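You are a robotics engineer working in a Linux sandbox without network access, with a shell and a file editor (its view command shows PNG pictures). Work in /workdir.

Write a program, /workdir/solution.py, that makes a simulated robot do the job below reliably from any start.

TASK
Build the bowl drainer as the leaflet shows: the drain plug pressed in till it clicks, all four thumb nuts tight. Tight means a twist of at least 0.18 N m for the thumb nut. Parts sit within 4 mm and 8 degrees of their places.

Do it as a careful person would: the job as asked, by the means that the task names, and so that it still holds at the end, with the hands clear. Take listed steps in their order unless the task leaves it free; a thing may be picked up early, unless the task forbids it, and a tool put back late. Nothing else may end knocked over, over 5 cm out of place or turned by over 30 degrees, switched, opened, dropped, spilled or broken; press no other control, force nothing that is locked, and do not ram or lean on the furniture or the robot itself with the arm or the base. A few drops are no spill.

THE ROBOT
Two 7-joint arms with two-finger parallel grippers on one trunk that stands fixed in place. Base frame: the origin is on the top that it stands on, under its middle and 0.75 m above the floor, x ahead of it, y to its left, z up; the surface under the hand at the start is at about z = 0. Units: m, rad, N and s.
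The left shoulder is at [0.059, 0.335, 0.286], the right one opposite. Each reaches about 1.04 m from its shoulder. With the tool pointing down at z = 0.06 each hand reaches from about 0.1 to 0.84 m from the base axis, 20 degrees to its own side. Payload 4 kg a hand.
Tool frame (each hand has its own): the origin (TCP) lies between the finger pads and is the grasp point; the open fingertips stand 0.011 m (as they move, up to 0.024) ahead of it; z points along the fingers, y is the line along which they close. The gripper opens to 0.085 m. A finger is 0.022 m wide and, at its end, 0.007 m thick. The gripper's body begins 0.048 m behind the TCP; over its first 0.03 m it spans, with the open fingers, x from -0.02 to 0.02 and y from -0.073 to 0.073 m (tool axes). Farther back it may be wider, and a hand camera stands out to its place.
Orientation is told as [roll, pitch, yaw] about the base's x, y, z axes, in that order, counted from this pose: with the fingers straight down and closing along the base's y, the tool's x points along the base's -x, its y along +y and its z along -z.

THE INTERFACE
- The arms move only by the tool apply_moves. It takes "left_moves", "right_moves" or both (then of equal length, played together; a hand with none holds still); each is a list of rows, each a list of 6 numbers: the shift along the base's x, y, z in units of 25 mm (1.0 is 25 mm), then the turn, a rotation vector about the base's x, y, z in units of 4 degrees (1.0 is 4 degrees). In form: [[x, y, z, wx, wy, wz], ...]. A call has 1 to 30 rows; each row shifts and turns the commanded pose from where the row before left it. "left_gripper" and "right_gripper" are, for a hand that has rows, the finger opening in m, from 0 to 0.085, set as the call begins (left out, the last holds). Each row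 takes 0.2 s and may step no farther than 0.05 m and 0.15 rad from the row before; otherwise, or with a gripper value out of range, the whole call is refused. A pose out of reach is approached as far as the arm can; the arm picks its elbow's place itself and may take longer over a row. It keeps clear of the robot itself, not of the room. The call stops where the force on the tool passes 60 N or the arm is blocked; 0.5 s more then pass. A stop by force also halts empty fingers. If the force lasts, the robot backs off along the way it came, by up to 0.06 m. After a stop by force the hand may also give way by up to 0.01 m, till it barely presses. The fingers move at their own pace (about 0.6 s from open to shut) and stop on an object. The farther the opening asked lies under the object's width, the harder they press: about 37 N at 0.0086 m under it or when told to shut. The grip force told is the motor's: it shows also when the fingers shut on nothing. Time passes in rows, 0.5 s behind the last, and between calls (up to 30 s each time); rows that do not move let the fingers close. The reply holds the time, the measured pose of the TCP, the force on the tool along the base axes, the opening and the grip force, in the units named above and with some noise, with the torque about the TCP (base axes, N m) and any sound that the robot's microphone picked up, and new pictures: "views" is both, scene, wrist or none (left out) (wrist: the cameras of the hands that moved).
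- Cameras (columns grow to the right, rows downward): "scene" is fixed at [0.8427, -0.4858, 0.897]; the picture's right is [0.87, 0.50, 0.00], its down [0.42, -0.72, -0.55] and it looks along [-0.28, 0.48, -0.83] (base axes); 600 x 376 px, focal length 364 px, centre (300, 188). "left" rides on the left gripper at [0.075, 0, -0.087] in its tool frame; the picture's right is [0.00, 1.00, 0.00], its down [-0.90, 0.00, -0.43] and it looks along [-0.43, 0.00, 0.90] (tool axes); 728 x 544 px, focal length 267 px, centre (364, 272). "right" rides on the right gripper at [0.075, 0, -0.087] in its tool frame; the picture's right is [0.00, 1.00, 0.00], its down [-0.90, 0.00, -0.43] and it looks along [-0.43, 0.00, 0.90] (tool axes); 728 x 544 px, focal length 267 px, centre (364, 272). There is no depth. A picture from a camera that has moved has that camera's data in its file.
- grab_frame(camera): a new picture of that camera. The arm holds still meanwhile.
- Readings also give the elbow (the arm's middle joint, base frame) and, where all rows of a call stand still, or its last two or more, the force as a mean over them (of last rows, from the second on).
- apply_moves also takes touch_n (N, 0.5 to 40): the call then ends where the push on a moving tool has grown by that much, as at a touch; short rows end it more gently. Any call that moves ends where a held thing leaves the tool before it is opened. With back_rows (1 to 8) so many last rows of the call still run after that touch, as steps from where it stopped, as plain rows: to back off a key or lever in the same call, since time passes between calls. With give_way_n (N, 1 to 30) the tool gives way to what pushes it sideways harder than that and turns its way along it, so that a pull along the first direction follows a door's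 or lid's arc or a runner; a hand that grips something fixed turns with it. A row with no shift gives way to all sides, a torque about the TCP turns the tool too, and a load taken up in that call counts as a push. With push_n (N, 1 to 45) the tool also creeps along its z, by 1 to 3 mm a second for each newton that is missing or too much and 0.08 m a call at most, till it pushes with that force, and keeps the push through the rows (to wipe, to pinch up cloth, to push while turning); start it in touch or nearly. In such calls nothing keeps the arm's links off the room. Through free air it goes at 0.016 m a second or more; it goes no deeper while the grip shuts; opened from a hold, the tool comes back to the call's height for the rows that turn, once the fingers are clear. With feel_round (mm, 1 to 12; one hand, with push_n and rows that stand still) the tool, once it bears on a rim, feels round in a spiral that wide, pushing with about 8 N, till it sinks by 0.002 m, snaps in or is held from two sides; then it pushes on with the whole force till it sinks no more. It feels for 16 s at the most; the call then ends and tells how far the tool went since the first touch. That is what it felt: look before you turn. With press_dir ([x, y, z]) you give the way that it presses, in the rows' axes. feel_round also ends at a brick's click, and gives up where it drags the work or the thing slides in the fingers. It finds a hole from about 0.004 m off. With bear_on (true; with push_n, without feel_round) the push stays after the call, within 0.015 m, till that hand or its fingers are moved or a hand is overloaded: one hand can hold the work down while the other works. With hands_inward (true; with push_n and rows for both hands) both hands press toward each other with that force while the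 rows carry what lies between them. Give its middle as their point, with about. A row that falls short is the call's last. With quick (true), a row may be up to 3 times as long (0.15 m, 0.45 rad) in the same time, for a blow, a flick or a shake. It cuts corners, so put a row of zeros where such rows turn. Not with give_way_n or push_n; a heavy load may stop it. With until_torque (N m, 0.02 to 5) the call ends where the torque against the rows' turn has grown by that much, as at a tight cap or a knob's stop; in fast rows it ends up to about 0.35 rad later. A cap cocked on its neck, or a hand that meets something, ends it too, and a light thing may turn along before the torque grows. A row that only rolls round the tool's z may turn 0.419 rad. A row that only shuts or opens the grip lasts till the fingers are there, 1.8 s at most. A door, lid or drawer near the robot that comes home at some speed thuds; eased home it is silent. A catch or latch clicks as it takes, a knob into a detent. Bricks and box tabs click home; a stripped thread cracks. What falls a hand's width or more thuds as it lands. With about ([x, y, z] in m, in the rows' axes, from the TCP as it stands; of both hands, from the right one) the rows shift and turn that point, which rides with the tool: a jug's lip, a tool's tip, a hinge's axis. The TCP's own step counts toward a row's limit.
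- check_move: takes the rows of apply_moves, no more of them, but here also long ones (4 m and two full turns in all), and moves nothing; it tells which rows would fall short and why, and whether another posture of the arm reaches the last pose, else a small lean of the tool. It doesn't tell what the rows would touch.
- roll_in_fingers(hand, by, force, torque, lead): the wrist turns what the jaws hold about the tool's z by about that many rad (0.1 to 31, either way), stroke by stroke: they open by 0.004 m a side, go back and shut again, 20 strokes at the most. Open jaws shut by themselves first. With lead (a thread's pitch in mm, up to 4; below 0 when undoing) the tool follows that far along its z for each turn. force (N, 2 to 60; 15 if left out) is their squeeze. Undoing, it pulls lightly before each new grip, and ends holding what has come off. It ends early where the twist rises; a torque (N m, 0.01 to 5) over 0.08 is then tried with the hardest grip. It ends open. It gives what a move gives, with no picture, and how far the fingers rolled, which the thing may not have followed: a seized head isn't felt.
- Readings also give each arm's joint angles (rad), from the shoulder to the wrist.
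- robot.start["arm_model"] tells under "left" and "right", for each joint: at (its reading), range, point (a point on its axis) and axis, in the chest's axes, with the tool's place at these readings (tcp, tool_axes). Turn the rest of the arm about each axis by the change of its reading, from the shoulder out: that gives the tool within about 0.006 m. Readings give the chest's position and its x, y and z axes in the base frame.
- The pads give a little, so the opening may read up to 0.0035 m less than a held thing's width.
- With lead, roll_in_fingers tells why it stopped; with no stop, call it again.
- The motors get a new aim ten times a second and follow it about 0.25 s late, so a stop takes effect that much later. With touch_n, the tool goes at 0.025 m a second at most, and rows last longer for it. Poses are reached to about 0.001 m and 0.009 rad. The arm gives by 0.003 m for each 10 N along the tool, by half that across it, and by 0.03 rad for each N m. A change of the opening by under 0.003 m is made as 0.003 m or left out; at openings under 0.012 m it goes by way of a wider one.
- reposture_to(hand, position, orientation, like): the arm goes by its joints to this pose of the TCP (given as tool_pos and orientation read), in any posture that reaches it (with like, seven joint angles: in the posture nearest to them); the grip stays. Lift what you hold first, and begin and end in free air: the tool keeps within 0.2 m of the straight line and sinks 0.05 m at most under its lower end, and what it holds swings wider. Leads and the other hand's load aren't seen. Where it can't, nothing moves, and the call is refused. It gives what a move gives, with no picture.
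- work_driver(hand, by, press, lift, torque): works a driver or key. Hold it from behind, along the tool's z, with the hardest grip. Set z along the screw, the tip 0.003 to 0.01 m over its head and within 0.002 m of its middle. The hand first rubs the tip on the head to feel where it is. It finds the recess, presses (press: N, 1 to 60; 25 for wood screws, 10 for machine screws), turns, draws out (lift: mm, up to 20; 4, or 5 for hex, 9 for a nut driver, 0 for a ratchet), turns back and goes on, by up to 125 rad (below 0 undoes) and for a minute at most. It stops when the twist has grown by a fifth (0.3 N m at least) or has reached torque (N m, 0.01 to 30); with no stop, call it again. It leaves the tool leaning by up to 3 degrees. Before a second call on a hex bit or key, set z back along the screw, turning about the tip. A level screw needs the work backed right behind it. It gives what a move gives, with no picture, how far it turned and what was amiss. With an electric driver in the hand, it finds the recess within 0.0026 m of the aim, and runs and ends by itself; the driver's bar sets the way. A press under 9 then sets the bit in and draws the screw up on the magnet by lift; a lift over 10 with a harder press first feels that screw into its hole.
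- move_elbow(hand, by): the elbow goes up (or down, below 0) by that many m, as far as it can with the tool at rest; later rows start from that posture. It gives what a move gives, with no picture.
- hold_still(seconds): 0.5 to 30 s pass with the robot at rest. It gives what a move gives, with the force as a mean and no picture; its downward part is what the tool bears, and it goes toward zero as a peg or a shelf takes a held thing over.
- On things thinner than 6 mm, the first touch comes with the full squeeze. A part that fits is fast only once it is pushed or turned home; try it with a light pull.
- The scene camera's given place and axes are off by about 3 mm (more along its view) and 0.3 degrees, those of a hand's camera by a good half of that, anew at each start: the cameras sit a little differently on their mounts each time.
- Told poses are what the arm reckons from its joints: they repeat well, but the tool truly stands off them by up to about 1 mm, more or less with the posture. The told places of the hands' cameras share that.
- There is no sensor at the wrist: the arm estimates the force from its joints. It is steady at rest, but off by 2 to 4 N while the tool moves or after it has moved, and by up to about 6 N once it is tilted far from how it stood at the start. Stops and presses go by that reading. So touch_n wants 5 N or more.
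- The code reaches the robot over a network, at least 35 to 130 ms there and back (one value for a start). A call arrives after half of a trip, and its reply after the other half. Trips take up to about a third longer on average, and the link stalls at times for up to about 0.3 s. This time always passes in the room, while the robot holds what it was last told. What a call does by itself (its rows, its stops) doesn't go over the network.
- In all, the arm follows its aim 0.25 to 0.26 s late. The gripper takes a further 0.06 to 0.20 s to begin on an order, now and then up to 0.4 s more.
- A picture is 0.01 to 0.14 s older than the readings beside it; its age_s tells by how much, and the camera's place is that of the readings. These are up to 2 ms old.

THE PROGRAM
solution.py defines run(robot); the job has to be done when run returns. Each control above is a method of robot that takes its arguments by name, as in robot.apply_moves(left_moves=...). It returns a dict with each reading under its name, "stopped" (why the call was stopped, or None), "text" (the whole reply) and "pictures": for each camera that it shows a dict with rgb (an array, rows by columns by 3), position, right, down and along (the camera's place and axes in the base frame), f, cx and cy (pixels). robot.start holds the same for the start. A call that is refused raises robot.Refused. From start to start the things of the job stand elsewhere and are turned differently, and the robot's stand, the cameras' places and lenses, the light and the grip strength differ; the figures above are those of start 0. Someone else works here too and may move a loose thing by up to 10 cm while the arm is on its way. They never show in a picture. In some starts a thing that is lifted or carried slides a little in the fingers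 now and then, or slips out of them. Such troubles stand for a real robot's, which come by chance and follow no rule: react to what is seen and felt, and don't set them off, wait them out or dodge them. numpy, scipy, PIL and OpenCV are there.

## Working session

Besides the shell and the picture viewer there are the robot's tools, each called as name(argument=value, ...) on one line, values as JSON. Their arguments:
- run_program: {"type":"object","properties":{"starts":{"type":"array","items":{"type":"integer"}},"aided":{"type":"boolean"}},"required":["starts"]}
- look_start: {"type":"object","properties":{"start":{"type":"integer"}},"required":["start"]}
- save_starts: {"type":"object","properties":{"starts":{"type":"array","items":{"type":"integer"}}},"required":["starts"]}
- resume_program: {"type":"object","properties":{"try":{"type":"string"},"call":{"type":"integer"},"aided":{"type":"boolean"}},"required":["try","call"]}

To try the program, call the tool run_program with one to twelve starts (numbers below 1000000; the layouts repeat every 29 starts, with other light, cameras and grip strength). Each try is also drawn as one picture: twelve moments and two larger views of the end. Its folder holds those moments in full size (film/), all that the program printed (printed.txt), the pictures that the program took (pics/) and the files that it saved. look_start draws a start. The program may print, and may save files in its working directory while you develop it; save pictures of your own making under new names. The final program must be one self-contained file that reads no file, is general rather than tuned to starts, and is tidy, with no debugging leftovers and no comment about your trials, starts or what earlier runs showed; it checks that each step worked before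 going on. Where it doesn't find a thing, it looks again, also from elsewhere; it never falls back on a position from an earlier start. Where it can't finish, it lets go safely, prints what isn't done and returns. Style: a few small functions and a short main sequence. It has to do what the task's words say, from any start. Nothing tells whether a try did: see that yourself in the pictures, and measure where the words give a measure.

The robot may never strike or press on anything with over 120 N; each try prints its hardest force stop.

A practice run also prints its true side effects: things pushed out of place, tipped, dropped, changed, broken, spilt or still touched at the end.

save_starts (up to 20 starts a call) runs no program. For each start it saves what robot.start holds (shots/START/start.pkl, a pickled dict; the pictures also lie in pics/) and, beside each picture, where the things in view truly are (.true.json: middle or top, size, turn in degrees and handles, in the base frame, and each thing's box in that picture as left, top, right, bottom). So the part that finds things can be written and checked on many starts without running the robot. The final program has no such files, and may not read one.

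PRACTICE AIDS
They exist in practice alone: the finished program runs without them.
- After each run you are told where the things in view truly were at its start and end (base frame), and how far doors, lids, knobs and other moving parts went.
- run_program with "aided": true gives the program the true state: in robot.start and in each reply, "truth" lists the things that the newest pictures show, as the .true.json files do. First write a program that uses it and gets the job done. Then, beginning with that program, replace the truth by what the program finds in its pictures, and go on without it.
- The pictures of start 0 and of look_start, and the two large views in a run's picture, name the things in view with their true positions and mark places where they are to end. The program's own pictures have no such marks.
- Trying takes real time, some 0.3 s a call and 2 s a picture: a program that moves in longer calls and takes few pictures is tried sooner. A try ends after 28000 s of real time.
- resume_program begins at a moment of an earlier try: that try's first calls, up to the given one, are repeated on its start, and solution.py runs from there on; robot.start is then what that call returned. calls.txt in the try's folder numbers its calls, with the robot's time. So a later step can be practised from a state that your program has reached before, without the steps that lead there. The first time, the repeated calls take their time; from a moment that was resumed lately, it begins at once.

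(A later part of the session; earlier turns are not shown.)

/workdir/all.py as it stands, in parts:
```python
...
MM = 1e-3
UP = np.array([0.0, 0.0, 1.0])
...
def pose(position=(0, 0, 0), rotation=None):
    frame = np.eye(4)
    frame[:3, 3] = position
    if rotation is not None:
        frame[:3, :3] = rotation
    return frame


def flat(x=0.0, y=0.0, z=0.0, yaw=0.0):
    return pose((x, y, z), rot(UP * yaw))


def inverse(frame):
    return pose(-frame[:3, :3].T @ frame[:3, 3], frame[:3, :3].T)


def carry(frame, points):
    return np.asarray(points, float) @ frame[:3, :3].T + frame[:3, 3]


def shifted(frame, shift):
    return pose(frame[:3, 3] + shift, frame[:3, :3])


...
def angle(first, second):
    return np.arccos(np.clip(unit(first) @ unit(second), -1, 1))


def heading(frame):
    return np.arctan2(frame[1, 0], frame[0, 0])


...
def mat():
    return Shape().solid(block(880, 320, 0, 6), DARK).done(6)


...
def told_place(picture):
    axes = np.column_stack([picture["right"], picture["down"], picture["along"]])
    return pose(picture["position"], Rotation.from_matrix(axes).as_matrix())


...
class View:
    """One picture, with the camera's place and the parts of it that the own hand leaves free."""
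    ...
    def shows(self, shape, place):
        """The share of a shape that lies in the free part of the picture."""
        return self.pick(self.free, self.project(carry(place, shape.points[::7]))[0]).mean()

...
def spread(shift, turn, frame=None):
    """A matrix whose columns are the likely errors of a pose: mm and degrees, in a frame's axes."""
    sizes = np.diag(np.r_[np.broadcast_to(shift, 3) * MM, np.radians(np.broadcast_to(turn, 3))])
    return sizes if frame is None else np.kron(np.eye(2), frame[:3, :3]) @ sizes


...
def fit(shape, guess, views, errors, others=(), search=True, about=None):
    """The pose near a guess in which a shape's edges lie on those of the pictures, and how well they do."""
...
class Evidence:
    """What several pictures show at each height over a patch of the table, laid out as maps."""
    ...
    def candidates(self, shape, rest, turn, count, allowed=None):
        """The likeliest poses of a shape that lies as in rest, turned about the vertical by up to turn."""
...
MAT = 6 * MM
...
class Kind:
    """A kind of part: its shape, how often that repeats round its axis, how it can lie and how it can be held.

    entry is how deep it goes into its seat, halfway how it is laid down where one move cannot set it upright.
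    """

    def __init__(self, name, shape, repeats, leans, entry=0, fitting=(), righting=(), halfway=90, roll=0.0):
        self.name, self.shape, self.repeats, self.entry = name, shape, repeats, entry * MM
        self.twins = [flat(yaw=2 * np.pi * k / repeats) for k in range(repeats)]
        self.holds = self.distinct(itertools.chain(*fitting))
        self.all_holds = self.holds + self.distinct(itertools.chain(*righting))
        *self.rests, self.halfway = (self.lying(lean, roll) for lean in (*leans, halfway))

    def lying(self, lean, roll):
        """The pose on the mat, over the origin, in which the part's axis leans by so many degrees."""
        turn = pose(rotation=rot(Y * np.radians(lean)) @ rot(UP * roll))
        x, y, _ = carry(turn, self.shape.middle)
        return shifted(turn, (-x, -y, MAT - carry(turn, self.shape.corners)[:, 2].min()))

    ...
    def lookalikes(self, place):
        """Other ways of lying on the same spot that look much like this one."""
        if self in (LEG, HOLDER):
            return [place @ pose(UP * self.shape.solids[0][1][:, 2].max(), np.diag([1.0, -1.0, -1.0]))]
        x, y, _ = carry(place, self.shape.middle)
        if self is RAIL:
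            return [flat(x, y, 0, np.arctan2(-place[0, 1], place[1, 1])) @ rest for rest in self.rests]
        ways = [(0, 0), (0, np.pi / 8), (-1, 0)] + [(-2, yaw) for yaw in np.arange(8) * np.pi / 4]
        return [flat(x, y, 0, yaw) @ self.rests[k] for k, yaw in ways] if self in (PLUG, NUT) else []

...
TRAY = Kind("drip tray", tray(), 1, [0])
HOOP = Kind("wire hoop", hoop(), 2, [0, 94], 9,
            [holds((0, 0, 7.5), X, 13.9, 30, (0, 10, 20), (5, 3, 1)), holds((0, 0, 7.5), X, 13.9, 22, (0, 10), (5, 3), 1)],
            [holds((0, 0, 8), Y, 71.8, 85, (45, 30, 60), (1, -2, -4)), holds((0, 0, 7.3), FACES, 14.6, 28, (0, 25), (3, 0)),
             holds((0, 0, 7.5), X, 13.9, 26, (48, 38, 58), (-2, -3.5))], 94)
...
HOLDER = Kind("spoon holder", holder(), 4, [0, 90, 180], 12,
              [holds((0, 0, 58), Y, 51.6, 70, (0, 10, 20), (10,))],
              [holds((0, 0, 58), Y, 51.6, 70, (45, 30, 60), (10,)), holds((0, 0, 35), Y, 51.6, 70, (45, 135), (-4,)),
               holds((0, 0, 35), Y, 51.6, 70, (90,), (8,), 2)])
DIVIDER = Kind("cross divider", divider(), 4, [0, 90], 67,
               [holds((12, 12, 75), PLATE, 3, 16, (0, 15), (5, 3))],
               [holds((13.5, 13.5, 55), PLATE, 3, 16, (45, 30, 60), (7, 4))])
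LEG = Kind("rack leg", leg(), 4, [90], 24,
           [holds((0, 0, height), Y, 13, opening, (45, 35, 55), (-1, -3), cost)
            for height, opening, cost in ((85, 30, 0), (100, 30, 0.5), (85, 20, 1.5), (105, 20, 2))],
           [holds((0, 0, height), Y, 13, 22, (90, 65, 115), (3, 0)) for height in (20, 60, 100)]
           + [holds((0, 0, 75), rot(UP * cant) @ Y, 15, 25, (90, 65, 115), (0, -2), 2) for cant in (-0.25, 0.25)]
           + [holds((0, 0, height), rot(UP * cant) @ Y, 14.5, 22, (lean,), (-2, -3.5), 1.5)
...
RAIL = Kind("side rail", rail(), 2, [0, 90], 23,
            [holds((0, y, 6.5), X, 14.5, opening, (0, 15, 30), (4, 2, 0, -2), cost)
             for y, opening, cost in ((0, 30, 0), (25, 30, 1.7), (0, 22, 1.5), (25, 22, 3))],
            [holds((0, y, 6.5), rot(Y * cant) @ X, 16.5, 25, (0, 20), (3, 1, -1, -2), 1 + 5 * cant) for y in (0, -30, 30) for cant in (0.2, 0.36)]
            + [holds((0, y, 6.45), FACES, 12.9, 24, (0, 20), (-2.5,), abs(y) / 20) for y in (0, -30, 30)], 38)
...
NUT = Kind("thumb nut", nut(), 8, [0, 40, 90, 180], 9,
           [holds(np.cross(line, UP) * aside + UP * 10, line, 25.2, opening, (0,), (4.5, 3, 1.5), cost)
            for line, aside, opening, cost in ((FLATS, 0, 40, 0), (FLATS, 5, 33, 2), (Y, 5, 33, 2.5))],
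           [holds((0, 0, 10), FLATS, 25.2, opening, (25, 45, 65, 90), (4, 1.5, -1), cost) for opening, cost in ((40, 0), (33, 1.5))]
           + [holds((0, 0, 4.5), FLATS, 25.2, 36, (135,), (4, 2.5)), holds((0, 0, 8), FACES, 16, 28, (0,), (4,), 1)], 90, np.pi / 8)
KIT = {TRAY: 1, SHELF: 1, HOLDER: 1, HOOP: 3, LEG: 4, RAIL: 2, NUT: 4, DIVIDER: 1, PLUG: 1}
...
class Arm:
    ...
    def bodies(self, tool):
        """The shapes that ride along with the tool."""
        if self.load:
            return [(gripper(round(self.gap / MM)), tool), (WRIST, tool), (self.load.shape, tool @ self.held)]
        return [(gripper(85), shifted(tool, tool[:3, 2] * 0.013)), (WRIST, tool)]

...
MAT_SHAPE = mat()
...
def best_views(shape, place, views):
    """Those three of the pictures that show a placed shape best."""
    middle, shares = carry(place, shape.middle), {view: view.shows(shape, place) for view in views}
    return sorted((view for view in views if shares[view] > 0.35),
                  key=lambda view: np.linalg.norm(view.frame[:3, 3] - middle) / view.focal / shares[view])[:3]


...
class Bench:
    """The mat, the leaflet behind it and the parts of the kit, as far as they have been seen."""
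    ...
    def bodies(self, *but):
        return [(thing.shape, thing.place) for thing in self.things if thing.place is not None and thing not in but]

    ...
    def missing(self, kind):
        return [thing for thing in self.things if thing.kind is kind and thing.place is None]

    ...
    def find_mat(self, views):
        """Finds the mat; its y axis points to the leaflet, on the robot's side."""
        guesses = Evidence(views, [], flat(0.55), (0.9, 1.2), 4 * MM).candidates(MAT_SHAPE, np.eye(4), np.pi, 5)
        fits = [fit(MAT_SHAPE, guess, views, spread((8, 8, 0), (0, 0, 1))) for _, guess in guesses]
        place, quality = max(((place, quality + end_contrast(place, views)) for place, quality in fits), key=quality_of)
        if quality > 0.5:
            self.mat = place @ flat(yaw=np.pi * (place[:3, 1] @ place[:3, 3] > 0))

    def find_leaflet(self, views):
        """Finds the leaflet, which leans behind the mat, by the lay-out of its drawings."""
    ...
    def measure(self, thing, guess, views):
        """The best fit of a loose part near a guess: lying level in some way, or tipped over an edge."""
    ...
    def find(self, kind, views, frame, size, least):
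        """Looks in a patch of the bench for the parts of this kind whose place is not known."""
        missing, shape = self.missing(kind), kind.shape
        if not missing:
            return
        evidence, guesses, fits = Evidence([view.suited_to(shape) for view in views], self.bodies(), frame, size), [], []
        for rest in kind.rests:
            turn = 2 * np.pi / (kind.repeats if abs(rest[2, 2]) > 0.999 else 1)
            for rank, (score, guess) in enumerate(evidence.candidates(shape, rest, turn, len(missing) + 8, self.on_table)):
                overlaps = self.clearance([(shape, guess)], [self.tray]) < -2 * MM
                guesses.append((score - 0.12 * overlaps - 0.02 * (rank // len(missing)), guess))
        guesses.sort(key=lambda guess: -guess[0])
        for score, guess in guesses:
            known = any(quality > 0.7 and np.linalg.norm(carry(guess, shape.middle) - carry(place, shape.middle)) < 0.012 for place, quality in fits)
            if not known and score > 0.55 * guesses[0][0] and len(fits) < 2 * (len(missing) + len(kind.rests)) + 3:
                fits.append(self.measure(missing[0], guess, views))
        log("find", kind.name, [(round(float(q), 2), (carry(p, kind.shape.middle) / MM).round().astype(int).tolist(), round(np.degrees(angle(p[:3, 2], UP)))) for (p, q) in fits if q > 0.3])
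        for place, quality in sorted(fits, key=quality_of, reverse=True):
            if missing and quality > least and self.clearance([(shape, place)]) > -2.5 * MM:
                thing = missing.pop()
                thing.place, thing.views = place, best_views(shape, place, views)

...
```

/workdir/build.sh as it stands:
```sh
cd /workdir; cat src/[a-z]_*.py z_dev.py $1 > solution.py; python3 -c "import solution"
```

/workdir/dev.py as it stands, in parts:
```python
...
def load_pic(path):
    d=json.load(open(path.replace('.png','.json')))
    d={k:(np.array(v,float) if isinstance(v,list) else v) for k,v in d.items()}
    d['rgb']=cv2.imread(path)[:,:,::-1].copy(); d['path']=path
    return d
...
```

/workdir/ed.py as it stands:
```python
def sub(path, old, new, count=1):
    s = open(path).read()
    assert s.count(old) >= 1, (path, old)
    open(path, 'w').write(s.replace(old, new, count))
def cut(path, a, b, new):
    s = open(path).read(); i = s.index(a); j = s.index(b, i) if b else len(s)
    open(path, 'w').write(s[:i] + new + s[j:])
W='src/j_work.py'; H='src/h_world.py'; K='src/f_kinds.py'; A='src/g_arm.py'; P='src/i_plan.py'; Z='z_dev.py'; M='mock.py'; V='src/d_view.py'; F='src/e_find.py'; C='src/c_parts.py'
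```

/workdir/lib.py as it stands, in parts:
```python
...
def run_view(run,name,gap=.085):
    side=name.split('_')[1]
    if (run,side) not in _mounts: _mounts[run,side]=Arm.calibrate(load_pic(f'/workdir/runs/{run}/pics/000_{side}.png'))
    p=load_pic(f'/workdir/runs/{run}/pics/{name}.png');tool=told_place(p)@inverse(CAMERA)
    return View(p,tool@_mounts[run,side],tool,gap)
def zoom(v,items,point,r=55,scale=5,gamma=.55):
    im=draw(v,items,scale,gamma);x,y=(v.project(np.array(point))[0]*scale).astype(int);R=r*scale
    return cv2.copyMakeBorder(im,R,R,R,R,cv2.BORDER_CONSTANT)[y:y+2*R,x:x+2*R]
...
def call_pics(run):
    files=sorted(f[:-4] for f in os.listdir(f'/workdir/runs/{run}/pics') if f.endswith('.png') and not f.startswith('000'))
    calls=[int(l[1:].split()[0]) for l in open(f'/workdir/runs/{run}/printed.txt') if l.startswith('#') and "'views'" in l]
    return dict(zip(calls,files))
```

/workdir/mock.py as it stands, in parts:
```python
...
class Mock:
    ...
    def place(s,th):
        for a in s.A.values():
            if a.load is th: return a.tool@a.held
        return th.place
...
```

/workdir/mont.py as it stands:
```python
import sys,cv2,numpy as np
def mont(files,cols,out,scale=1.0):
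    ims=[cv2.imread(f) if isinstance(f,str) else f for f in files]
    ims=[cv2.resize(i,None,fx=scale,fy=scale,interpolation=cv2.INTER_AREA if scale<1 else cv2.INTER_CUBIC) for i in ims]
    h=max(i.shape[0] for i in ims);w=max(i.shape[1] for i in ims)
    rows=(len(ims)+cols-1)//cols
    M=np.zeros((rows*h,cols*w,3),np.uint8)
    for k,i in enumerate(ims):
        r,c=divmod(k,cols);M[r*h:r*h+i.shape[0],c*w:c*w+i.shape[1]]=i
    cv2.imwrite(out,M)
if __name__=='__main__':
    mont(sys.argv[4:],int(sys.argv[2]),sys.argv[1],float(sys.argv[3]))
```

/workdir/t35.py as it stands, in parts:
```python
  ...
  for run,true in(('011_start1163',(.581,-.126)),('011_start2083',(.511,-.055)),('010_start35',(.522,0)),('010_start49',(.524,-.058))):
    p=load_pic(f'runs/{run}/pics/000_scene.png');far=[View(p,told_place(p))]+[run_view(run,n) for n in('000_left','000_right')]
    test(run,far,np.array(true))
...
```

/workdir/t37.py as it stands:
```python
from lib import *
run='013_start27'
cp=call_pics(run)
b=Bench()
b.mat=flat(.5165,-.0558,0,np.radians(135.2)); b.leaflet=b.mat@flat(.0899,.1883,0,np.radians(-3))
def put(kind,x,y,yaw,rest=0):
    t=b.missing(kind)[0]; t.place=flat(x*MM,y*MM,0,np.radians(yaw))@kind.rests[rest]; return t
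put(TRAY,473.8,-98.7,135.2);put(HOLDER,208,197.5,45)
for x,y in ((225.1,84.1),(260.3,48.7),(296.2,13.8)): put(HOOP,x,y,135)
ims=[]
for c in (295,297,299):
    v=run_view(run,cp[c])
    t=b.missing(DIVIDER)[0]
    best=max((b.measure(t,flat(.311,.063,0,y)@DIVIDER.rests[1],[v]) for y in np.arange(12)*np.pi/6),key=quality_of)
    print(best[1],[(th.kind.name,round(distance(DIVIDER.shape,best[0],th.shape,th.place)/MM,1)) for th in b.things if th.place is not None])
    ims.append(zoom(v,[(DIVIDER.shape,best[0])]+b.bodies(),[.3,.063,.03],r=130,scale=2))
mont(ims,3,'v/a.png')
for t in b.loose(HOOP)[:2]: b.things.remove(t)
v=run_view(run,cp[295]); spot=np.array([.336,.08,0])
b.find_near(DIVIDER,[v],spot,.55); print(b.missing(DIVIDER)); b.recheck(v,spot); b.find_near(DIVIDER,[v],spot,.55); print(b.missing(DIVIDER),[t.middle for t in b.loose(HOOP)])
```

```bash
cd /workdir; cat > t40.py <<'E'
from lib import *
import time
for run in sys.argv[1:]:
    t0=time.time()
    p=load_pic(f'runs/{run}/pics/000_scene.png');far=[View(p,told_place(p))]+[run_view(run,n) for n in('000_left','000_right')]
    names=sorted(f[:-4] for f in os.listdir(f'runs/{run}/pics') if f.endswith('.png'))[3:11]
    near=[run_view(run,n) for n in names]
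    globals()['log']=lambda *a:None
    import lib; lib.log=lambda *a:None
    b=Bench(); b.find_mat(far); b.mat=fit(MAT_SHAPE,b.mat,near,spread((3,3,0),(0,0,.4)))[0]; b.find_leaflet(far+near)
    for least,kind in itertools.product((.63,.5),KIT): b.find(kind,far+near,b.mat,(1.1,.56),least)
    old=[(m[1],np.array(m[2].split(),float)) for m in re.finditer(r'found ([a-z ]+) \[([^]]*)\]',open(f'runs/{run}/printed.txt').read())]
    print(run,int(time.time()-t0),[(t.kind.name[-4:],None if t.place is None else round(min([np.linalg.norm(t.middle/MM-c) for n,c in old if n==t.kind.name]+[99])),None if t.place is None else round(np.degrees(angle(t.place[:3,2],UP)))) for t in b.things],flush=True)
E
(python3 t40.py 010_start49 010_start35 011_start1163 013_start13 > v/s1.txt 2>&1 &  python3 t40.py 011_start2083 012_start1475 012_start2918 013_start27 > v/s2.txt 2>&1; wait); cat v/s1.txt v/s2.txt
```

```text
010_start49 120 [('tray', 0, 0), ('helf', 1, 0), ('lder', 1, 0), ('hoop', 1, 0), ('hoop', 1, 0), ('hoop', 1, 0), (' leg', 0, 90), (' leg', 0, 90), (' leg', 0, 90), (' leg', 0, 90), ('rail', 1, 0), ('rail', 1, 0), (' nut', 1, 0), (' nut', 1, 90), (' nut', 1, 33), (' nut', 1, 0), ('ider', None, None), ('plug', 1, 94)]
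010_start35 142 [('tray', 0, 0), ('helf', 0, 0), ('lder', 1, 0), ('hoop', 0, 0), ('hoop', 0, 0), ('hoop', 0, 0), (' leg', 0, 90), (' leg', 0, 90), (' leg', 0, 90), (' leg', 1, 90), ('rail', 1, 0), ('rail', 1, 0), (' nut', 1, 0), (' nut', 1, 90), (' nut', 1, 0), (' nut', 1, 0), ('ider', 1, 0), ('plug', 1, 94)]
011_start1163 123 [('tray', 0, 0), ('helf', 0, 0), ('lder', 0, 0), ('hoop', 0, 0), ('hoop', 0, 0), ('hoop', 0, 0), (' leg', 0, 90), (' leg', 0, 90), (' leg', 0, 90), (' leg', 0, 90), ('rail', 0, 0), ('rail', 0, 0), (' nut', 0, 0), (' nut', 0, 0), (' nut', 0, 0), (' nut', 0, 0), ('ider', 0, 13), ('plug', 0, 0)]
013_start13 148 [('tray', 1, 0), ('helf', 1, 0), ('lder', 1, 0), ('hoop', 1, 0), ('hoop', 1, 0), ('hoop', 1, 0), (' leg', 1, 90), (' leg', 0, 90), (' leg', 0, 90), (' leg', 1, 90), ('rail', 1, 0), ('rail', 1, 0), (' nut', 1, 44), (' nut', 1, 40), (' nut', 1, 0), (' nut', 1, 0), ('ider', 1, 0), ('plug', 1, 0)]
011_start2083 138 [('tray', 0, 0), ('helf', 0, 0), ('lder', 0, 0), ('hoop', 0, 0), ('hoop', 0, 0), ('hoop', 0, 0), (' leg', 0, 90), (' leg', 0, 90), (' leg', 0, 90), (' leg', 0, 90), ('rail', 0, 0), ('rail', 0, 0), (' nut', 0, 44), (' nut', 0, 0), (' nut', 0, 0), (' nut', 0, 0), ('ider', None, None), ('plug', 0, 94)]
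012_start1475 80 [('tray', 0, 0), ('helf', 0, 0), ('lder', 0, 0), ('hoop', 0, 0), ('hoop', 1, 0), ('hoop', 1, 0), (' leg', 0, 90), (' leg', 0, 90), (' leg', 0, 90), (' leg', 0, 90), ('rail', 0, 0), ('rail', 0, 0), (' nut', 0, 0), (' nut', 1, 0), (' nut', 1, 33), (' nut', 0, 0), ('ider', 1, 0), ('plug', 1, 0)]
012_start2918 121 [('tray', 1, 0), ('helf', 1, 0), ('lder', 1, 0), ('hoop', 2, 0), ('hoop', 2, 0), ('hoop', 1, 0), (' leg', 1, 90), (' leg', 1, 90), (' leg', 1, 90), (' leg', 1, 90), ('rail', 0, 0), ('rail', 1, 0), (' nut', 1, 0), (' nut', 1, 0), (' nut', 1, 0), (' nut', 1, 0), ('ider', 1, 0), ('plug', 1, 94)]
013_start27 136 [('tray', 1, 0), ('helf', 0, 0), ('lder', 0, 0), ('hoop', 0, 0), ('hoop', 0, 0), ('hoop', 0, 0), (' leg', 1, 90), (' leg', 0, 90), (' leg', 1, 90), (' leg', 0, 90), ('rail', 1, 0), ('rail', 0, 0), (' nut', 0, 0), (' nut', 0, 0), (' nut', 0, 0), (' nut', 1, 0), ('ider', 1, 14), ('plug', 0, 94)]
```

```bash
cd /workdir; for r in 010_start49 011_start2083; do grep -E "(find|found|relocate) cross" runs/$r/printed.txt | cut -c1-240; done; cat > t41.py <<'E'
from lib import *
import lib
rows=[]
for run in ('010_start49','011_start2083'):
    p=load_pic(f'runs/{run}/pics/000_scene.png');far=[View(p,told_place(p))]+[run_view(run,n) for n in('000_left','000_right')]
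    names=sorted(f[:-4] for f in os.listdir(f'runs/{run}/pics') if f.endswith('.png'))[3:11]
    near=[run_view(run,n) for n in names]
    b=Bench(); b.find_mat(far); b.mat=fit(MAT_SHAPE,b.mat,near,spread((3,3,0),(0,0,.4)))[0]; b.find_leaflet(far+near)
    for kind in (TRAY,HOLDER,NUT,DIVIDER): b.find(kind,far+near,b.mat,(1.1,.56),.63)
    c=[np.array(m[1].split(),float) for m in re.finditer(r'found cross divider \[([^]]*)\]',open(f'runs/{run}/printed.txt').read())]
    print(c)
    pickle.dump((b.mat,b.leaflet),open(f'v/{run}.pkl','wb'))
E
python3 t41.py | grep -vE "find (drip|spoon|thumb)" | cut -c1-250
```

```text
   find cross divider [(0.39, [535, 418, 21], 90)]
   find cross divider [(0.39, [535, 418, 21], 90)]
   found cross divider None 
   find cross divider []
   find cross divider [(0.6, [542, 427, 24], 90), (0.41, [535, 418, 23], 90), (0.33, [575, 403, 27], 101)]
   relocate cross divider q0.78 d[ 0.  -0.4 -2.1] r[ 0.  -0.   0.2] 
   relocate cross divider q0.89 d[ 0.3  0.8 -0.8] r[-0.  -0.   0.1] 
   find cross divider [(0.62, [489, 212, 45], 18)]
   find cross divider [(0.62, [489, 212, 45], 18)]
   found cross divider [488.8 211.6  44.7] 
   relocate cross divider q0.73 d[-2.7  0.8 -1.6] r[ 0.2 -0.7 -0.2] 
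find cross divider [(0.36, [422, -402, 29], 90), (0.37, [418, -379, 29], 90), (0.37, [437, -399, 29], 90), (0.36, [482, -391, 29], 90), (0.42, [426, -422, 30], 90)]
[]
find cross divider []
[array([488.8, 211.6,  44.7])]
```

```bash
cd /workdir; cat > t41.py <<'E'
from lib import *
import lib
run='011_start2083'
p=load_pic(f'runs/{run}/pics/000_scene.png');far=[View(p,told_place(p))]+[run_view(run,n) for n in('000_left','000_right')]
names=sorted(f[:-4] for f in os.listdir(f'runs/{run}/pics') if f.endswith('.png'))[3:11]
near=[run_view(run,n) for n in names]
b=Bench(); b.mat,b.leaflet=pickle.load(open(f'v/{run}.pkl','rb')); print(b.mat[:3,3],np.degrees(heading(b.mat)))
views=far+near
for kind in (TRAY,HOLDER,HOOP,RAIL): b.find(kind,views,b.mat,(1.1,.56),.63)
ev=Evidence(views,b.bodies(),b.mat,(1.1,.56))
for rest,turn in zip(DIVIDER.rests,(np.pi/2,2*np.pi)):
    c=ev.candidates(DIVIDER.shape,rest,turn,9,b.on_table)
    print([(round(float(s),2),(carry(G,DIVIDER.shape.middle)/MM).round().astype(int).tolist(),int(np.degrees(heading(G)))) for s,G in c])
    for s,G in c:
        if np.linalg.norm(carry(G,DIVIDER.shape.middle)[:2]-[.489,.212])<.04:
            P,q=b.measure(b.missing(DIVIDER)[0],G,views); print('   ',round(q,2),(carry(P,DIVIDER.shape.middle)/MM).round(),np.degrees(angle(P[:3,2],UP)).round())
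G=flat(.489,.212)@DIVIDER.rests[0]
mont([zoom(v,[],[.489,.212,.045],r=80,scale=3) for v in best_views(DIVIDER.shape,G,views)],3,'v/a.png')
E
python3 t41.py | grep -vE "find (drip|spoon|thumb|wire|side)" | cut -c1-350; grep -E "   mat" runs/011_start2083/printed.txt
```

```text
[ 0.51173865 -0.05507447  0.        ] 134.9310069365721
[(0.48, [708, -37, 48], -175), (0.48, [689, -17, 48], -175), (0.48, [680, -9, 48], 175), (0.47, [300, -66, 48], -175), (0.47, [321, -85, 48], -175), (0.47, [96, 13, 48], 175), (0.47, [434, 238, 48], 175), (0.46, [376, 347, 48], 175), (0.46, [742, -71, 48], 175)]
[(0.5, [664, -279, 29], 47), (0.46, [868, -234, 29], 140), (0.46, [636, -307, 29], -137), (0.45, [724, -75, 29], -50), (0.45, [643, -300, 29], -137), (0.45, [681, -290, 29], 47), (0.45, [651, -266, 29], 47), (0.45, [694, -91, 29], 134), (0.45, [437, 272, 29], -45)]
   mat [511.6 -55.3   0. ] 134.9
```

View /workdir/v/a.png

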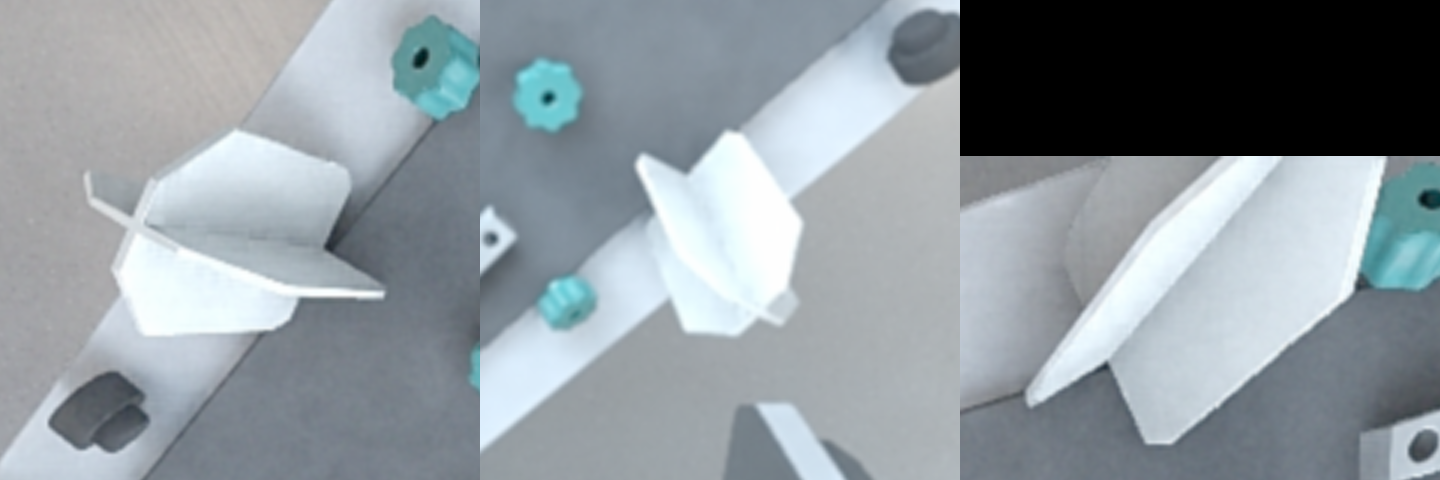

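```bash
cd /workdir; cat > t41.py <<'E'
from lib import *
import lib
lib.log=lambda *a:None
for run in sys.argv[1:]:
    p=load_pic(f'runs/{run}/pics/000_scene.png');far=[View(p,told_place(p))]+[run_view(run,n) for n in('000_left','000_right')]
    names=sorted(f[:-4] for f in os.listdir(f'runs/{run}/pics') if f.endswith('.png'))[3:11]
    near=[run_view(run,n) for n in names]; views=far+near
    b=Bench()
    if os.path.exists(f'v/{run}_b.pkl'):
        b.mat,b.leaflet,pl=pickle.load(open(f'v/{run}_b.pkl','rb'))
        for t,q in zip(b.things,pl): t.place=q
    else:
        b.find_mat(far); b.mat=fit(MAT_SHAPE,b.mat,near,spread((3,3,0),(0,0,.4)))[0]; b.find_leaflet(far+near)
        for kind in list(KIT)[:-2]: b.find(kind,views,b.mat,(1.1,.56),.63)
        pickle.dump((b.mat,b.leaflet,[t.place for t in b.things]),open(f'v/{run}_b.pkl','wb'))
    c=[np.array(m[1].split(),float)*MM for m in re.finditer(r'found cross divider \[([^]]*)\]',open(f'runs/{run}/printed.txt').read())]
    true=c[0] if c else np.array([.542,.427,.024])
    ev=Evidence(views,b.bodies(),b.mat,(1.1,.56)); out=[]
    for lean,roll in ((0,0),(15,0),(15,np.pi/4),(90,0)):
        rest=DIVIDER.lying(lean,roll)
        if lean==15: rest=shifted(rest,-UP*MAT)
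        c=ev.candidates(DIVIDER.shape,rest,np.pi/2 if lean==0 else 2*np.pi,30,b.on_table)
        hit=[(k,round(float(s),2)) for k,(s,G) in enumerate(c) if np.linalg.norm((carry(G,DIVIDER.shape.middle)-true)[:2])<.012]
        out.append((lean,round(roll,1),round(float(c[0][0]),2),hit[:1]))
    print(run,true.round(3),out,flush=True)
E
(python3 t41.py 010_start49 011_start1163 013_start13 > v/s1.txt 2>&1 &  python3 t41.py 011_start2083 013_start27 012_start2918 > v/s2.txt 2>&1; wait); cat v/s1.txt v/s2.txt
```

```text
010_start49 [0.542 0.427 0.024] [(0, 0, 0.5, []), (15, 0, 0.49, []), (15, 0.8, 0.5, []), (90, 0, 0.46, [])]
011_start1163 [0.488 0.222 0.045] [(0, 0, 0.46, []), (15, 0, 0.5, [(0, 0.5)]), (15, 0.8, 0.48, [(2, 0.47)]), (90, 0, 0.45, [(3, 0.44)])]
013_start13 [0.622 0.248 0.047] [(0, 0, 0.59, [(5, 0.53)]), (15, 0, 0.55, [(26, 0.47)]), (15, 0.8, 0.6, [(10, 0.5)]), (90, 0, 0.46, [])]
011_start2083 [0.489 0.212 0.045] [(0, 0, 0.48, []), (15, 0, 0.53, [(0, 0.53)]), (15, 0.8, 0.49, [(0, 0.49)]), (90, 0, 0.45, [(15, 0.41)])]
013_start27 [0.499 0.209 0.045] [(0, 0, 0.55, [(6, 0.45)]), (15, 0, 0.53, [(0, 0.53)]), (15, 0.8, 0.49, [(5, 0.46)]), (90, 0, 0.46, [])]
012_start2918 [0.618 0.217 0.048] [(0, 0, 0.54, [(0, 0.54)]), (15, 0, 0.48, [(0, 0.48)]), (15, 0.8, 0.5, [(0, 0.5)]), (90, 0, 0.44, [])]
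```

```bash
cd /workdir; cat > e12.py <<'E'
from ed import *
sub(K,'''    entry is how deep it goes into its seat, halfway how it is laid down where one move cannot set it upright.
''','''    entry is how deep it goes into its seat, halfway how it is laid down where one move cannot set it upright,
    and tips lists further poses in which it is looked for.
''')
sub(K,'''        *self.rests, self.halfway = (self.lying(lean, roll) for lean in (*leans, halfway))
''','''        *self.rests, self.halfway = (self.lying(lean, roll) for lean in (*leans, halfway))
        self.tips = []
''')
sub(K,'''(45, 30, 60), (7, 4))])
''','''(45, 30, 60), (7, 4))])
DIVIDER.tips.append(shifted(DIVIDER.lying(15, 0), -UP * MAT))  # with two of its wings off the mat
''')
sub(H,"        for rest in kind.rests:\n            turn = 2","        for rest in kind.rests + kind.tips:\n            turn = 2")
sub(H,"2 * (len(missing) + len(kind.rests)) + 3","2 * (len(missing) + len(kind.rests + kind.tips)) + 3")
E
python3 e12.py; cat > t42.py <<'E'
from lib import *
import lib
for run in sys.argv[1:]:
    p=load_pic(f'runs/{run}/pics/000_scene.png');far=[View(p,told_place(p))]+[run_view(run,n) for n in('000_left','000_right')]
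    names=sorted(f[:-4] for f in os.listdir(f'runs/{run}/pics') if f.endswith('.png'))[3:11]
    near=[run_view(run,n) for n in names]; views=far+near
    b=Bench()
    b.mat,b.leaflet,pl=pickle.load(open(f'v/{run}_b.pkl','rb'))
    for t,q in zip(b.things,pl): t.place=q
    print(run); b.find(DIVIDER,views,b.mat,(1.1,.56),.5)
    if run.endswith('49'):
        G=flat(.542,.427)@DIVIDER.rests[1]
        mont([zoom(v,[],[.542,.427,.025],r=80,scale=3) for v in best_views(DIVIDER.shape,G,views)],3,'v/a.png')
        print([round(v.shows(DIVIDER.shape,G),2) for v in views], carry(inverse(b.mat),G[:3,3]))
E
(python3 t42.py 010_start49 011_start1163 013_start13 > v/s1.txt 2>&1 &  python3 t42.py 011_start2083 013_start27 012_start2918 > v/s2.txt 2>&1; wait); cat v/s1.txt v/s2.txt
```

```text
010_start49
find cross divider [(0.39, [535, 418, 20], 90), (0.34, [289, 200, 42], 0)]
[np.float64(1.0), np.float64(1.0), np.float64(0.0), np.float64(0.04), np.float64(0.0), np.float64(0.34), np.float64(0.0), np.float64(0.19), np.float64(0.0), np.float64(0.91), np.float64(1.0)] [0.48506477 0.02291263 0.02855671]
011_start1163
find cross divider [(0.65, [488, 221, 45], 13), (0.63, [488, 222, 44], 13)]
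013_start13
find cross divider [(0.35, [284, 68, 43], 12), (0.62, [622, 248, 47], 0), (0.31, [275, 59, 42], 0), (0.31, [306, 98, 27], 90)]
011_start2083
find cross divider [(0.63, [489, 212, 45], 17)]
013_start27
find cross divider [(0.61, [499, 209, 45], 15)]
012_start2918
find cross divider [(0.65, [618, 216, 48], 0), (0.65, [618, 216, 48], 0), (0.3, [390, -6, 63], 15)]
```

View /workdir/v/a.png

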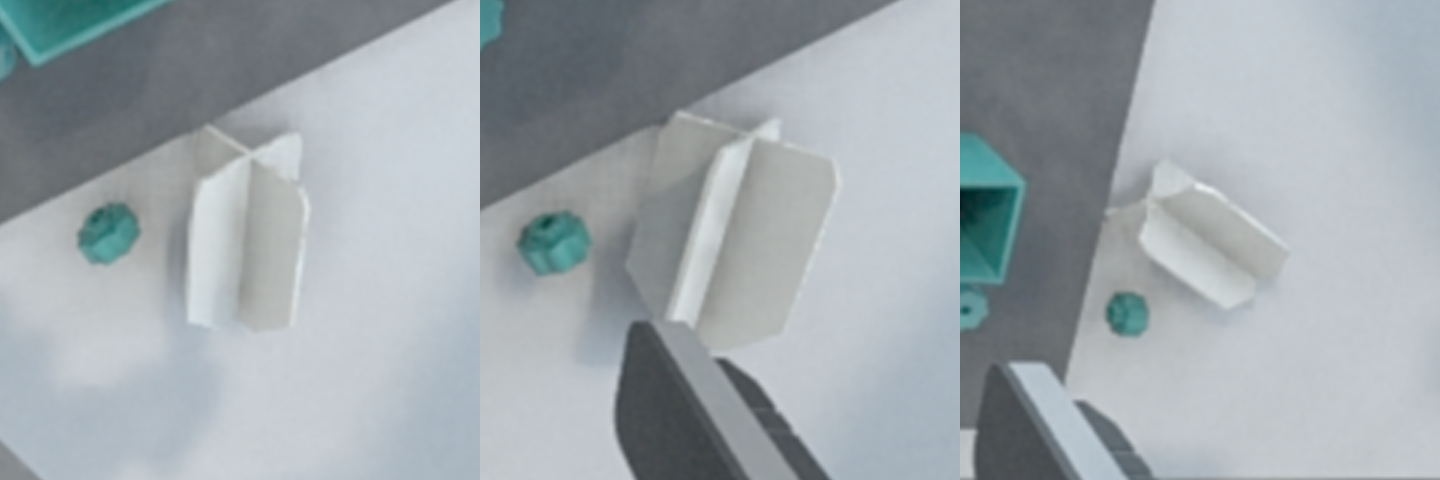

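```bash
cd /workdir; cat > e13.py <<'E'
from ed import *
sub(K,'''        if self in (LEG, HOLDER):
            return [place @ pose(UP * self.shape.solids[0][1][:, 2].max(), np.diag([1.0, -1.0, -1.0]))]
''','''        if self in (LEG, HOLDER) or self is DIVIDER and place[2, 2] < 0.5:
            length = 73.5 * MM if self is DIVIDER else self.shape.solids[0][1][:, 2].max()
            return [place @ pose(UP * length, np.diag([1.0, -1.0, -1.0]))]
''')
E
python3 e13.py; python3 t42.py 010_start49 | head -2; python3 t37.py | tail -5 | cut -c1-200
```

```text
010_start49
find cross divider [(0.56, [543, 428, 22], 90), (0.34, [289, 200, 42], 0)]
[<lib.Thing object at 0x7fe5a933e5d0>]
gone wire hoop [296.2         13.8         39.92942286]
find wire hoop [(0.76, [297, 2, 40], 0)]
find cross divider [(0.75, [310, 62, 29], 90), (0.75, [310, 62, 29], 90), (0.32, [274, -11, 55], 24), (0.51, [360, 18, 46], 12), (0.34, [278, -6, 69], 21)]
[] [array([0.29718515, 0.00244776, 0.03981251])]
```

```bash
cd /workdir; cat runall.sh sum.sh; sh build.sh; T=drop,slide,move timeout 570 sh runall.sh r 10 15 5 2 2>&1 | tail -30
```

```text
# usage: runall.sh tag starts...
tag=$1; shift
printf '%s\n' "$@" | xargs -P ${J:-2} -I{} sh -c "python3 mock.py {} > v/${tag}{}.txt 2>&1"
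grep -hE "plan|Once more|Stopped|HIT|RESULT|END|short|Error|Trace|found.*None|\*\*" "$@" | cut -c1-250
```

```bash
cd /workdir; for n in 10 15 5 2; do echo == $n; sh sum.sh v/r$n.txt | grep -v "plan" | cut -c1-200; done; ps aux | grep mock.py | head -3
```

```text
== 10
** slid wire hoop
** moved wire hoop [ 41.3 -12.7   0. ]
Once more, as the wire hoop lies otherwise than it seemed.
** dropped wire hoop [490.3 237.2  43.8] -0.15202271203630033
Once more, as the wire hoop slipped out of the fingers.
** moved spoon holder [ 63.3 -11.5   0. ]
** moved cross divider [-34.4  58.3   0. ]
Once more, as no way to take the wire hoop to its place.
Once more, as no way to take the wire hoop to its place.
Once more, as no way to take the wire hoop to its place.
Once more, as no way to take the wire hoop to its place.
Once more, as no way to take the wire hoop to its place.
Once more, as no way to take the wire hoop to its place.
Once more, as no way to take the wire hoop to its place.
Once more, as no way to take the wire hoop to its place.
Once more, as no way to take the wire hoop to its place.
Once more, as no way to take the wire hoop to its place.
Once more, as no way to take the wire hoop to its place.
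Once more, as no way to take the wire hoop to its place.
Once more, as no way to take the wire hoop to its place.
Stopped, as the same step went wrong too often. Not fitted: wire hoop, drain plug, spoon holder, cross divider, rack leg, wire shelf, side rail, thumb nut.
END real 128 in calls 15 calls 90 pics 32
RESULT 10 sim 178 real 128 unseated ['wire shelf', 'spoon holder', 'wire hoop', 'rack leg', 'rack leg', 'rack leg', 'rack leg', 'side rail', 'side rail', 'thumb nut', 'thumb nut', 'thumb nut', 'thumb 
== 15
** moved wire hoop [-36.8 -35.1   0. ]
Once more, as the wire hoop lies otherwise than it seemed.
** HIT load-thing
** HIT load-thing
** HIT load-thing
** HIT load-thing
** HIT load-thing
** HIT load-thing
** HIT load-thing
** HIT load-thing
** HIT load-thing
Once more, as the wire hoop does not go in.
** dropped wire hoop [611.2  79.8  24.4] -0.2062509417917514
Once more, as the wire hoop slipped out of the fingers.
** moved side rail [-23.8  55.8   0. ]
** moved spoon holder [ 28.6 -28.9   0. ]
** HIT load-thing
** moved cross divider [68.7 31.4  0. ]
** HIT hand-cross divider
** HIT hand-cross divider
** HIT hand-cross divider
** HIT hand-cross divider
** HIT hand-cross divider
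Once more, as the fingers missed the wire hoop.
** HIT hand-cross divider
** HIT hand-cross divider
** HIT hand-cross divider
** HIT hand-cross divider
Once more, as the fingers missed the wire hoop.
** HIT hand-cross divider
** HIT hand-cross divider
** HIT hand-cross divider
** HIT hand-cross divider
Once more, as the fingers missed the wire hoop.
** HIT hand-cross divider
** HIT hand-cross divider
** HIT hand-cross divider
** HIT hand-cross divider
** HIT hand-cross divider
** HIT hand-cross divider
Once more, as the fingers missed the wire hoop.
** HIT hand-cross divider
** HIT hand-cross divider
** HIT hand-cross divider
** HIT hand-cross divider
Once more, as the fingers missed the wire hoop.
** HIT hand-cross divider
** HIT hand-cross divider
** HIT hand-cross divider
** HIT hand-cross divider
Once more, as the fingers missed the wire hoop.
** HIT hand-cross divider
** HIT hand-cross divider
** HIT hand-cross divider
** HIT hand-cross divider
Once more, as the fingers missed the wire hoop.
** HIT hand-cross divider
** HIT hand-cross divider
** HIT hand-cross divider
** HIT hand-cross divider
** HIT hand-cross divider
** HIT hand-cross divider
** HIT hand-cross divider
Once more, as the fingers missed the wire hoop.
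** HIT hand-cross divider
** HIT hand-cross divider
** HIT hand-cross divider
** HIT hand-cross divider
Once more, as the fingers missed the wire hoop.
** HIT hand-cross divider
** HIT hand-cross divider
** HIT hand-cross divider
** HIT hand-cross divider
Once more, as the fingers missed the wire hoop.
Stopped, as the same step went wrong too often. Not fitted: wire hoop, drain plug, spoon holder, cross divider, rack leg, wire shelf, side rail, thumb nut.
END real 120 in calls 30 calls 164 pics 41
RESULT 15 sim 258 real 120 unseated ['wire shelf', 'spoon holder', 'wire hoop', 'rack leg', 'rack leg', 'rack leg', 'rack leg', 'side rail', 'side rail', 'thumb nut', 'thumb nut', 'thumb nut', 'thumb 
== 5
** moved wire hoop [-50.2 -17.3   0. ]
Once more, as the wire hoop lies otherwise than it seemed.
** slid wire hoop
** moved thumb nut [ 38.4 -84.7   0. ]
Once more, as the drain plug lies otherwise than it seemed.
** moved drain plug [-2.7 45.3  0. ]
Once more, as the drain plug lies otherwise than it seemed.
** moved side rail [24.3 18.6  0. ]
** moved cross divider [-51.   54.3   0. ]
** dropped spoon holder [497.7 183.   31.8] 6.123233995736766e-17
Once more, as the spoon holder slipped out of the fingers.
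** moved spoon holder [32.7 16.2 -0. ]
Once more, as the spoon holder lies otherwise than it seemed.
Once more, as the spoon holder lies otherwise than it seemed.
Once more, as the spoon holder lies otherwise than it seemed.
** HIT load-thing
** HIT load-thing
Once more, as the cross divider lies otherwise than it seemed.
** moved rack leg [ 21.2 -54.9   0. ]
Once more, as the rack leg lies otherwise than it seemed.
** slid rack leg
** HIT load-thing
** HIT load-thing
** HIT load-thing
** HIT load-thing
** HIT load-thing
** HIT load-thing
** HIT load-thing
** HIT load-thing
** HIT load-thing
Once more, as the rack leg does not go in.
Once more, as the rack leg lies otherwise than it seemed.
** moved wire shelf [-85.7 -50.3  -2.4]
Once more, as the wire shelf is not where it was.
** slid wire shelf
** HIT hand-side rail
Once more, as the fingers missed the side rail.
** HIT hand-side rail
Once more, as the fingers missed the side rail.
Once more, as the side rail lies otherwise than it seemed.
** slid side rail
** slid thumb nut
Once more, as the thumb nut lies otherwise than it seemed.
END real 343 in calls 69 calls 371 pics 107
RESULT 5 sim 1110 real 343 unseated ['spoon holder'] hits Counter({'load-thing(touch)': 11, 'hand-side rail(touch)': 2, 'dropped rack leg 6': 1})
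== 2
** moved wire hoop [-95.6  11.6  -6. ]
Once more, as the wire hoop lies otherwise than it seemed.
** moved thumb nut [-30.9   5.    0. ]
Once more, as the wire hoop lies otherwise than it seemed.
** slid wire hoop
** moved cross divider [-93.   36.1   0. ]
** slid drain plug
** moved side rail [22.9 74.6  0. ]
Once more, as the cross divider is not where it was.
** dropped cross divider [386.1 202.   28.6] 6.123233995736766e-17
Once more, as the cross divider slipped out of the fingers.
Once more, as no way to take the cross divider to its place.
Once more, as no way to take the cross divider to its place.
Once more, as no way to take the cross divider to its place.
Once more, as no way to take the cross divider to its place.
Once more, as no way to take the cross divider to its place.
Once more, as no way to take the cross divider to its place.
Once more, as no way to take the cross divider to its place.
Once more, as no way to take the cross divider to its place.
Once more, as no way to take the cross divider to its place.
Stopped, as the same step went wrong too often. Not fitted: cross divider, rack leg, wire shelf, side rail, thumb nut.
END real 194 in calls 27 calls 129 pics 44
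RESULT 2 sim 207 real 194 unseated ['wire shelf', 'rack leg', 'rack leg', 'rack leg', 'rack leg', 'side rail', 'side rail', 'thumb nut', 'thumb nut', 'thumb nut', 'thumb nut', 'cross divider'] hits Co
agent    10050  0.0  0.0   4320  2692 ?        S    03:47   0:00 grep mock.py
```

```bash
cd /workdir; grep -nE "holder" v/r5.txt | cut -c1-220 | sed -n 3,40p; grep -nE "divider" v/r2.txt | cut -c1-200 | sed -n 3,22p; grep -E "leaflet|   mat|found" v/r2.txt | cut -c1-60
```

```text
175:===== spoon holder real 109 call 82
176:   plan spoon holder 0.84 left 
180:   relocate spoon holder q0.82 d[-0.2 -0.2  0.1] r[-0.2  0.2  0.1] err [-0.2 -0.   0.1] tilt 9/9
184:** dropped spoon holder [497.7 183.   31.8] 6.123233995736766e-17
186:Once more, as the spoon holder slipped out of the fingers.
187:===== spoon holder real 110 call 88
190:   find spoon holder [(0.93, [470, 205, 32], 90), (0.37, [478, 200, 41], 180)]
191:   plan spoon holder 10.63 left relay
194:   relocate spoon holder q0.92 d[ 0.1 -0.2 -0. ] r[ 0.  0. -0.] err [-0.   0.  -0.1] tilt 90/90
204:** moved spoon holder [32.7 16.2 -0. ]
206:===== spoon holder real 116 call 100
207:   plan spoon holder 3.2 left relay
210:   relocate spoon holder q-0.02 d[ 3.7 -1.8  0. ] r[-0. -0.  1.] err [-29.6 -18.1   0. ] tilt 90/90
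211:   find spoon holder [(0.88, [675, 186, 32], 90)]
212:Once more, as the spoon holder lies otherwise than it seemed.
213:===== spoon holder real 117 call 102
214:   plan spoon holder 5.32 left relay
217:   relocate spoon holder q0.93 d[ -0.2 -69.4  -0. ] r[   0.    -0.  -179.9] err [-0.1  0.1  0. ] tilt 90/90
218:Once more, as the spoon holder lies otherwise than it seemed.
219:===== spoon holder real 119 call 104
220:   plan spoon holder 10.41 left relay
223:   relocate spoon holder q0.93 d[-0.  69.4  0. ] r[   0.   -0. -180.] err [-0.1  0.   0.1] tilt 90/90
224:Once more, as the spoon holder lies otherwise than it seemed.
225:===== spoon holder real 122 call 106
226:   plan spoon holder 5.32 left relay
229:   relocate spoon holder q0.93 d[ 0.   0.1 -0. ] r[-0.  -0.  -0.1] err [-0.2  0.1  0. ] tilt 90/90
240:===== spoon holder real 125 call 116
241:   plan spoon holder 0.04 left 
244:   relocate spoon holder q0.69 d[0.1 0.2 0.1] r[ 0. -0. -0.] err [0.1 0.  0.1] tilt 0/180
267:   inspect spoon holder q0.63 d[-0.1  0.  -0.5] r[-0.1  0.4  0.1] err [-0.   0.  -0.3] tilt 0/180
268:Fitted: 1 x spoon holder.
735:RESULT 5 sim 1110 real 343 unseated ['spoon holder'] hits Counter({'load-thing(touch)': 11, 'hand-side rail(touch)': 2, 'dropped rack leg 6': 1})
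147:** moved cross divider [-93.   36.1   0. ]
205:===== cross divider real 94 call 99
206:   plan cross divider 0.08 left 
209:   relocate cross divider q0.09 d[-3.2 -6.5  0.3] r[0.  0.  3.8] err [ 89.9 -42.6  -0. ] tilt 0/0
210:   find cross divider []
211:Once more, as the cross divider is not where it was.
212:===== cross divider real 98 call 101
215:   find cross divider [(0.84, [507, 307, 48], 0), (0.84, [507, 307, 48], 0), (0.84, [507, 307, 48], 0)]
216:   plan cross divider 0.08 left 
219:   relocate cross divider q0.89 d[0.1 0.  0.1] r[-0.   0.  -0.2] err [-0.   0.1  0. ] tilt 0/0
223:** dropped cross divider [386.1 202.   28.6] 6.123233995736766e-17
225:Once more, as the cross divider slipped out of the fingers.
226:===== cross divider real 102 call 109
229:   find cross divider [(0.69, [412, 169, 29], 90)]
230:Once more, as no way to take the cross divider to its place.
231:===== cross divider real 111 call 111
234:   find cross divider [(0.75, [412, 169, 29], 90)]
235:Once more, as no way to take the cross divider to its place.
236:===== cross divider real 120 call 113
239:   find cross divider [(0.75, [412, 169, 29], 90)]
   leaflet [  5. 179.] -0.0
   mat [521.9 -50.    0. ] 90.0
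   found drip tray [462.  -50.1  21.2] err [ 0.  -0.1  0.2] 
   found wire shelf [ 429.1 -406.9   11.8] err [0.1 0.1 0.2]
   found spoon holder [694.8 323.9  39.1] err [-0.2 -0.1  0.
   found wire hoop [417.1 155.2  40. ] err [0.1 0.2 0.1] til
   found wire hoop [417.1 205.1  40.2] err [0.1 0.1 0.3] til
   found wire hoop [417.1 255.2  40.2] err [0.1 0.2 0.2] til
   found rack leg [ 642.3 -178.1   12.6] err [ 0.3 -0.1  0. 
   found rack leg [ 622.4 -383.    12.5] err [ 0.4 -0.  -0.1
   found rack leg [ 572.  -383.    12.9] err [-0.   0.   0.3
   found rack leg [ 594.1 -178.1   12.7] err [ 0.1 -0.1  0.1
   found side rail [642.3  20.   12.3] err [ 0.3 -0.  -0.1] 
   found side rail [594.   20.   12.5] err [0. 0. 0.] tilt 0
   found thumb nut [570.3 399.2   8.5] err [ 0.3  0.2 -0.4] 
   found thumb nut [590.4 133.8  14. ] err [0.  0.1 0. ] til
   found thumb nut [527.1 260.4  14. ] err [0.  0.1 0. ] til
   found thumb nut [490.1 197.   14.1] err [0.1 0.  0.1] til
   found cross divider [600.  271.1  47.5] err [ 0.   0.1 -0
   found drain plug [600.  347.   16.2] err [ 0.   0.  -0.2]
```

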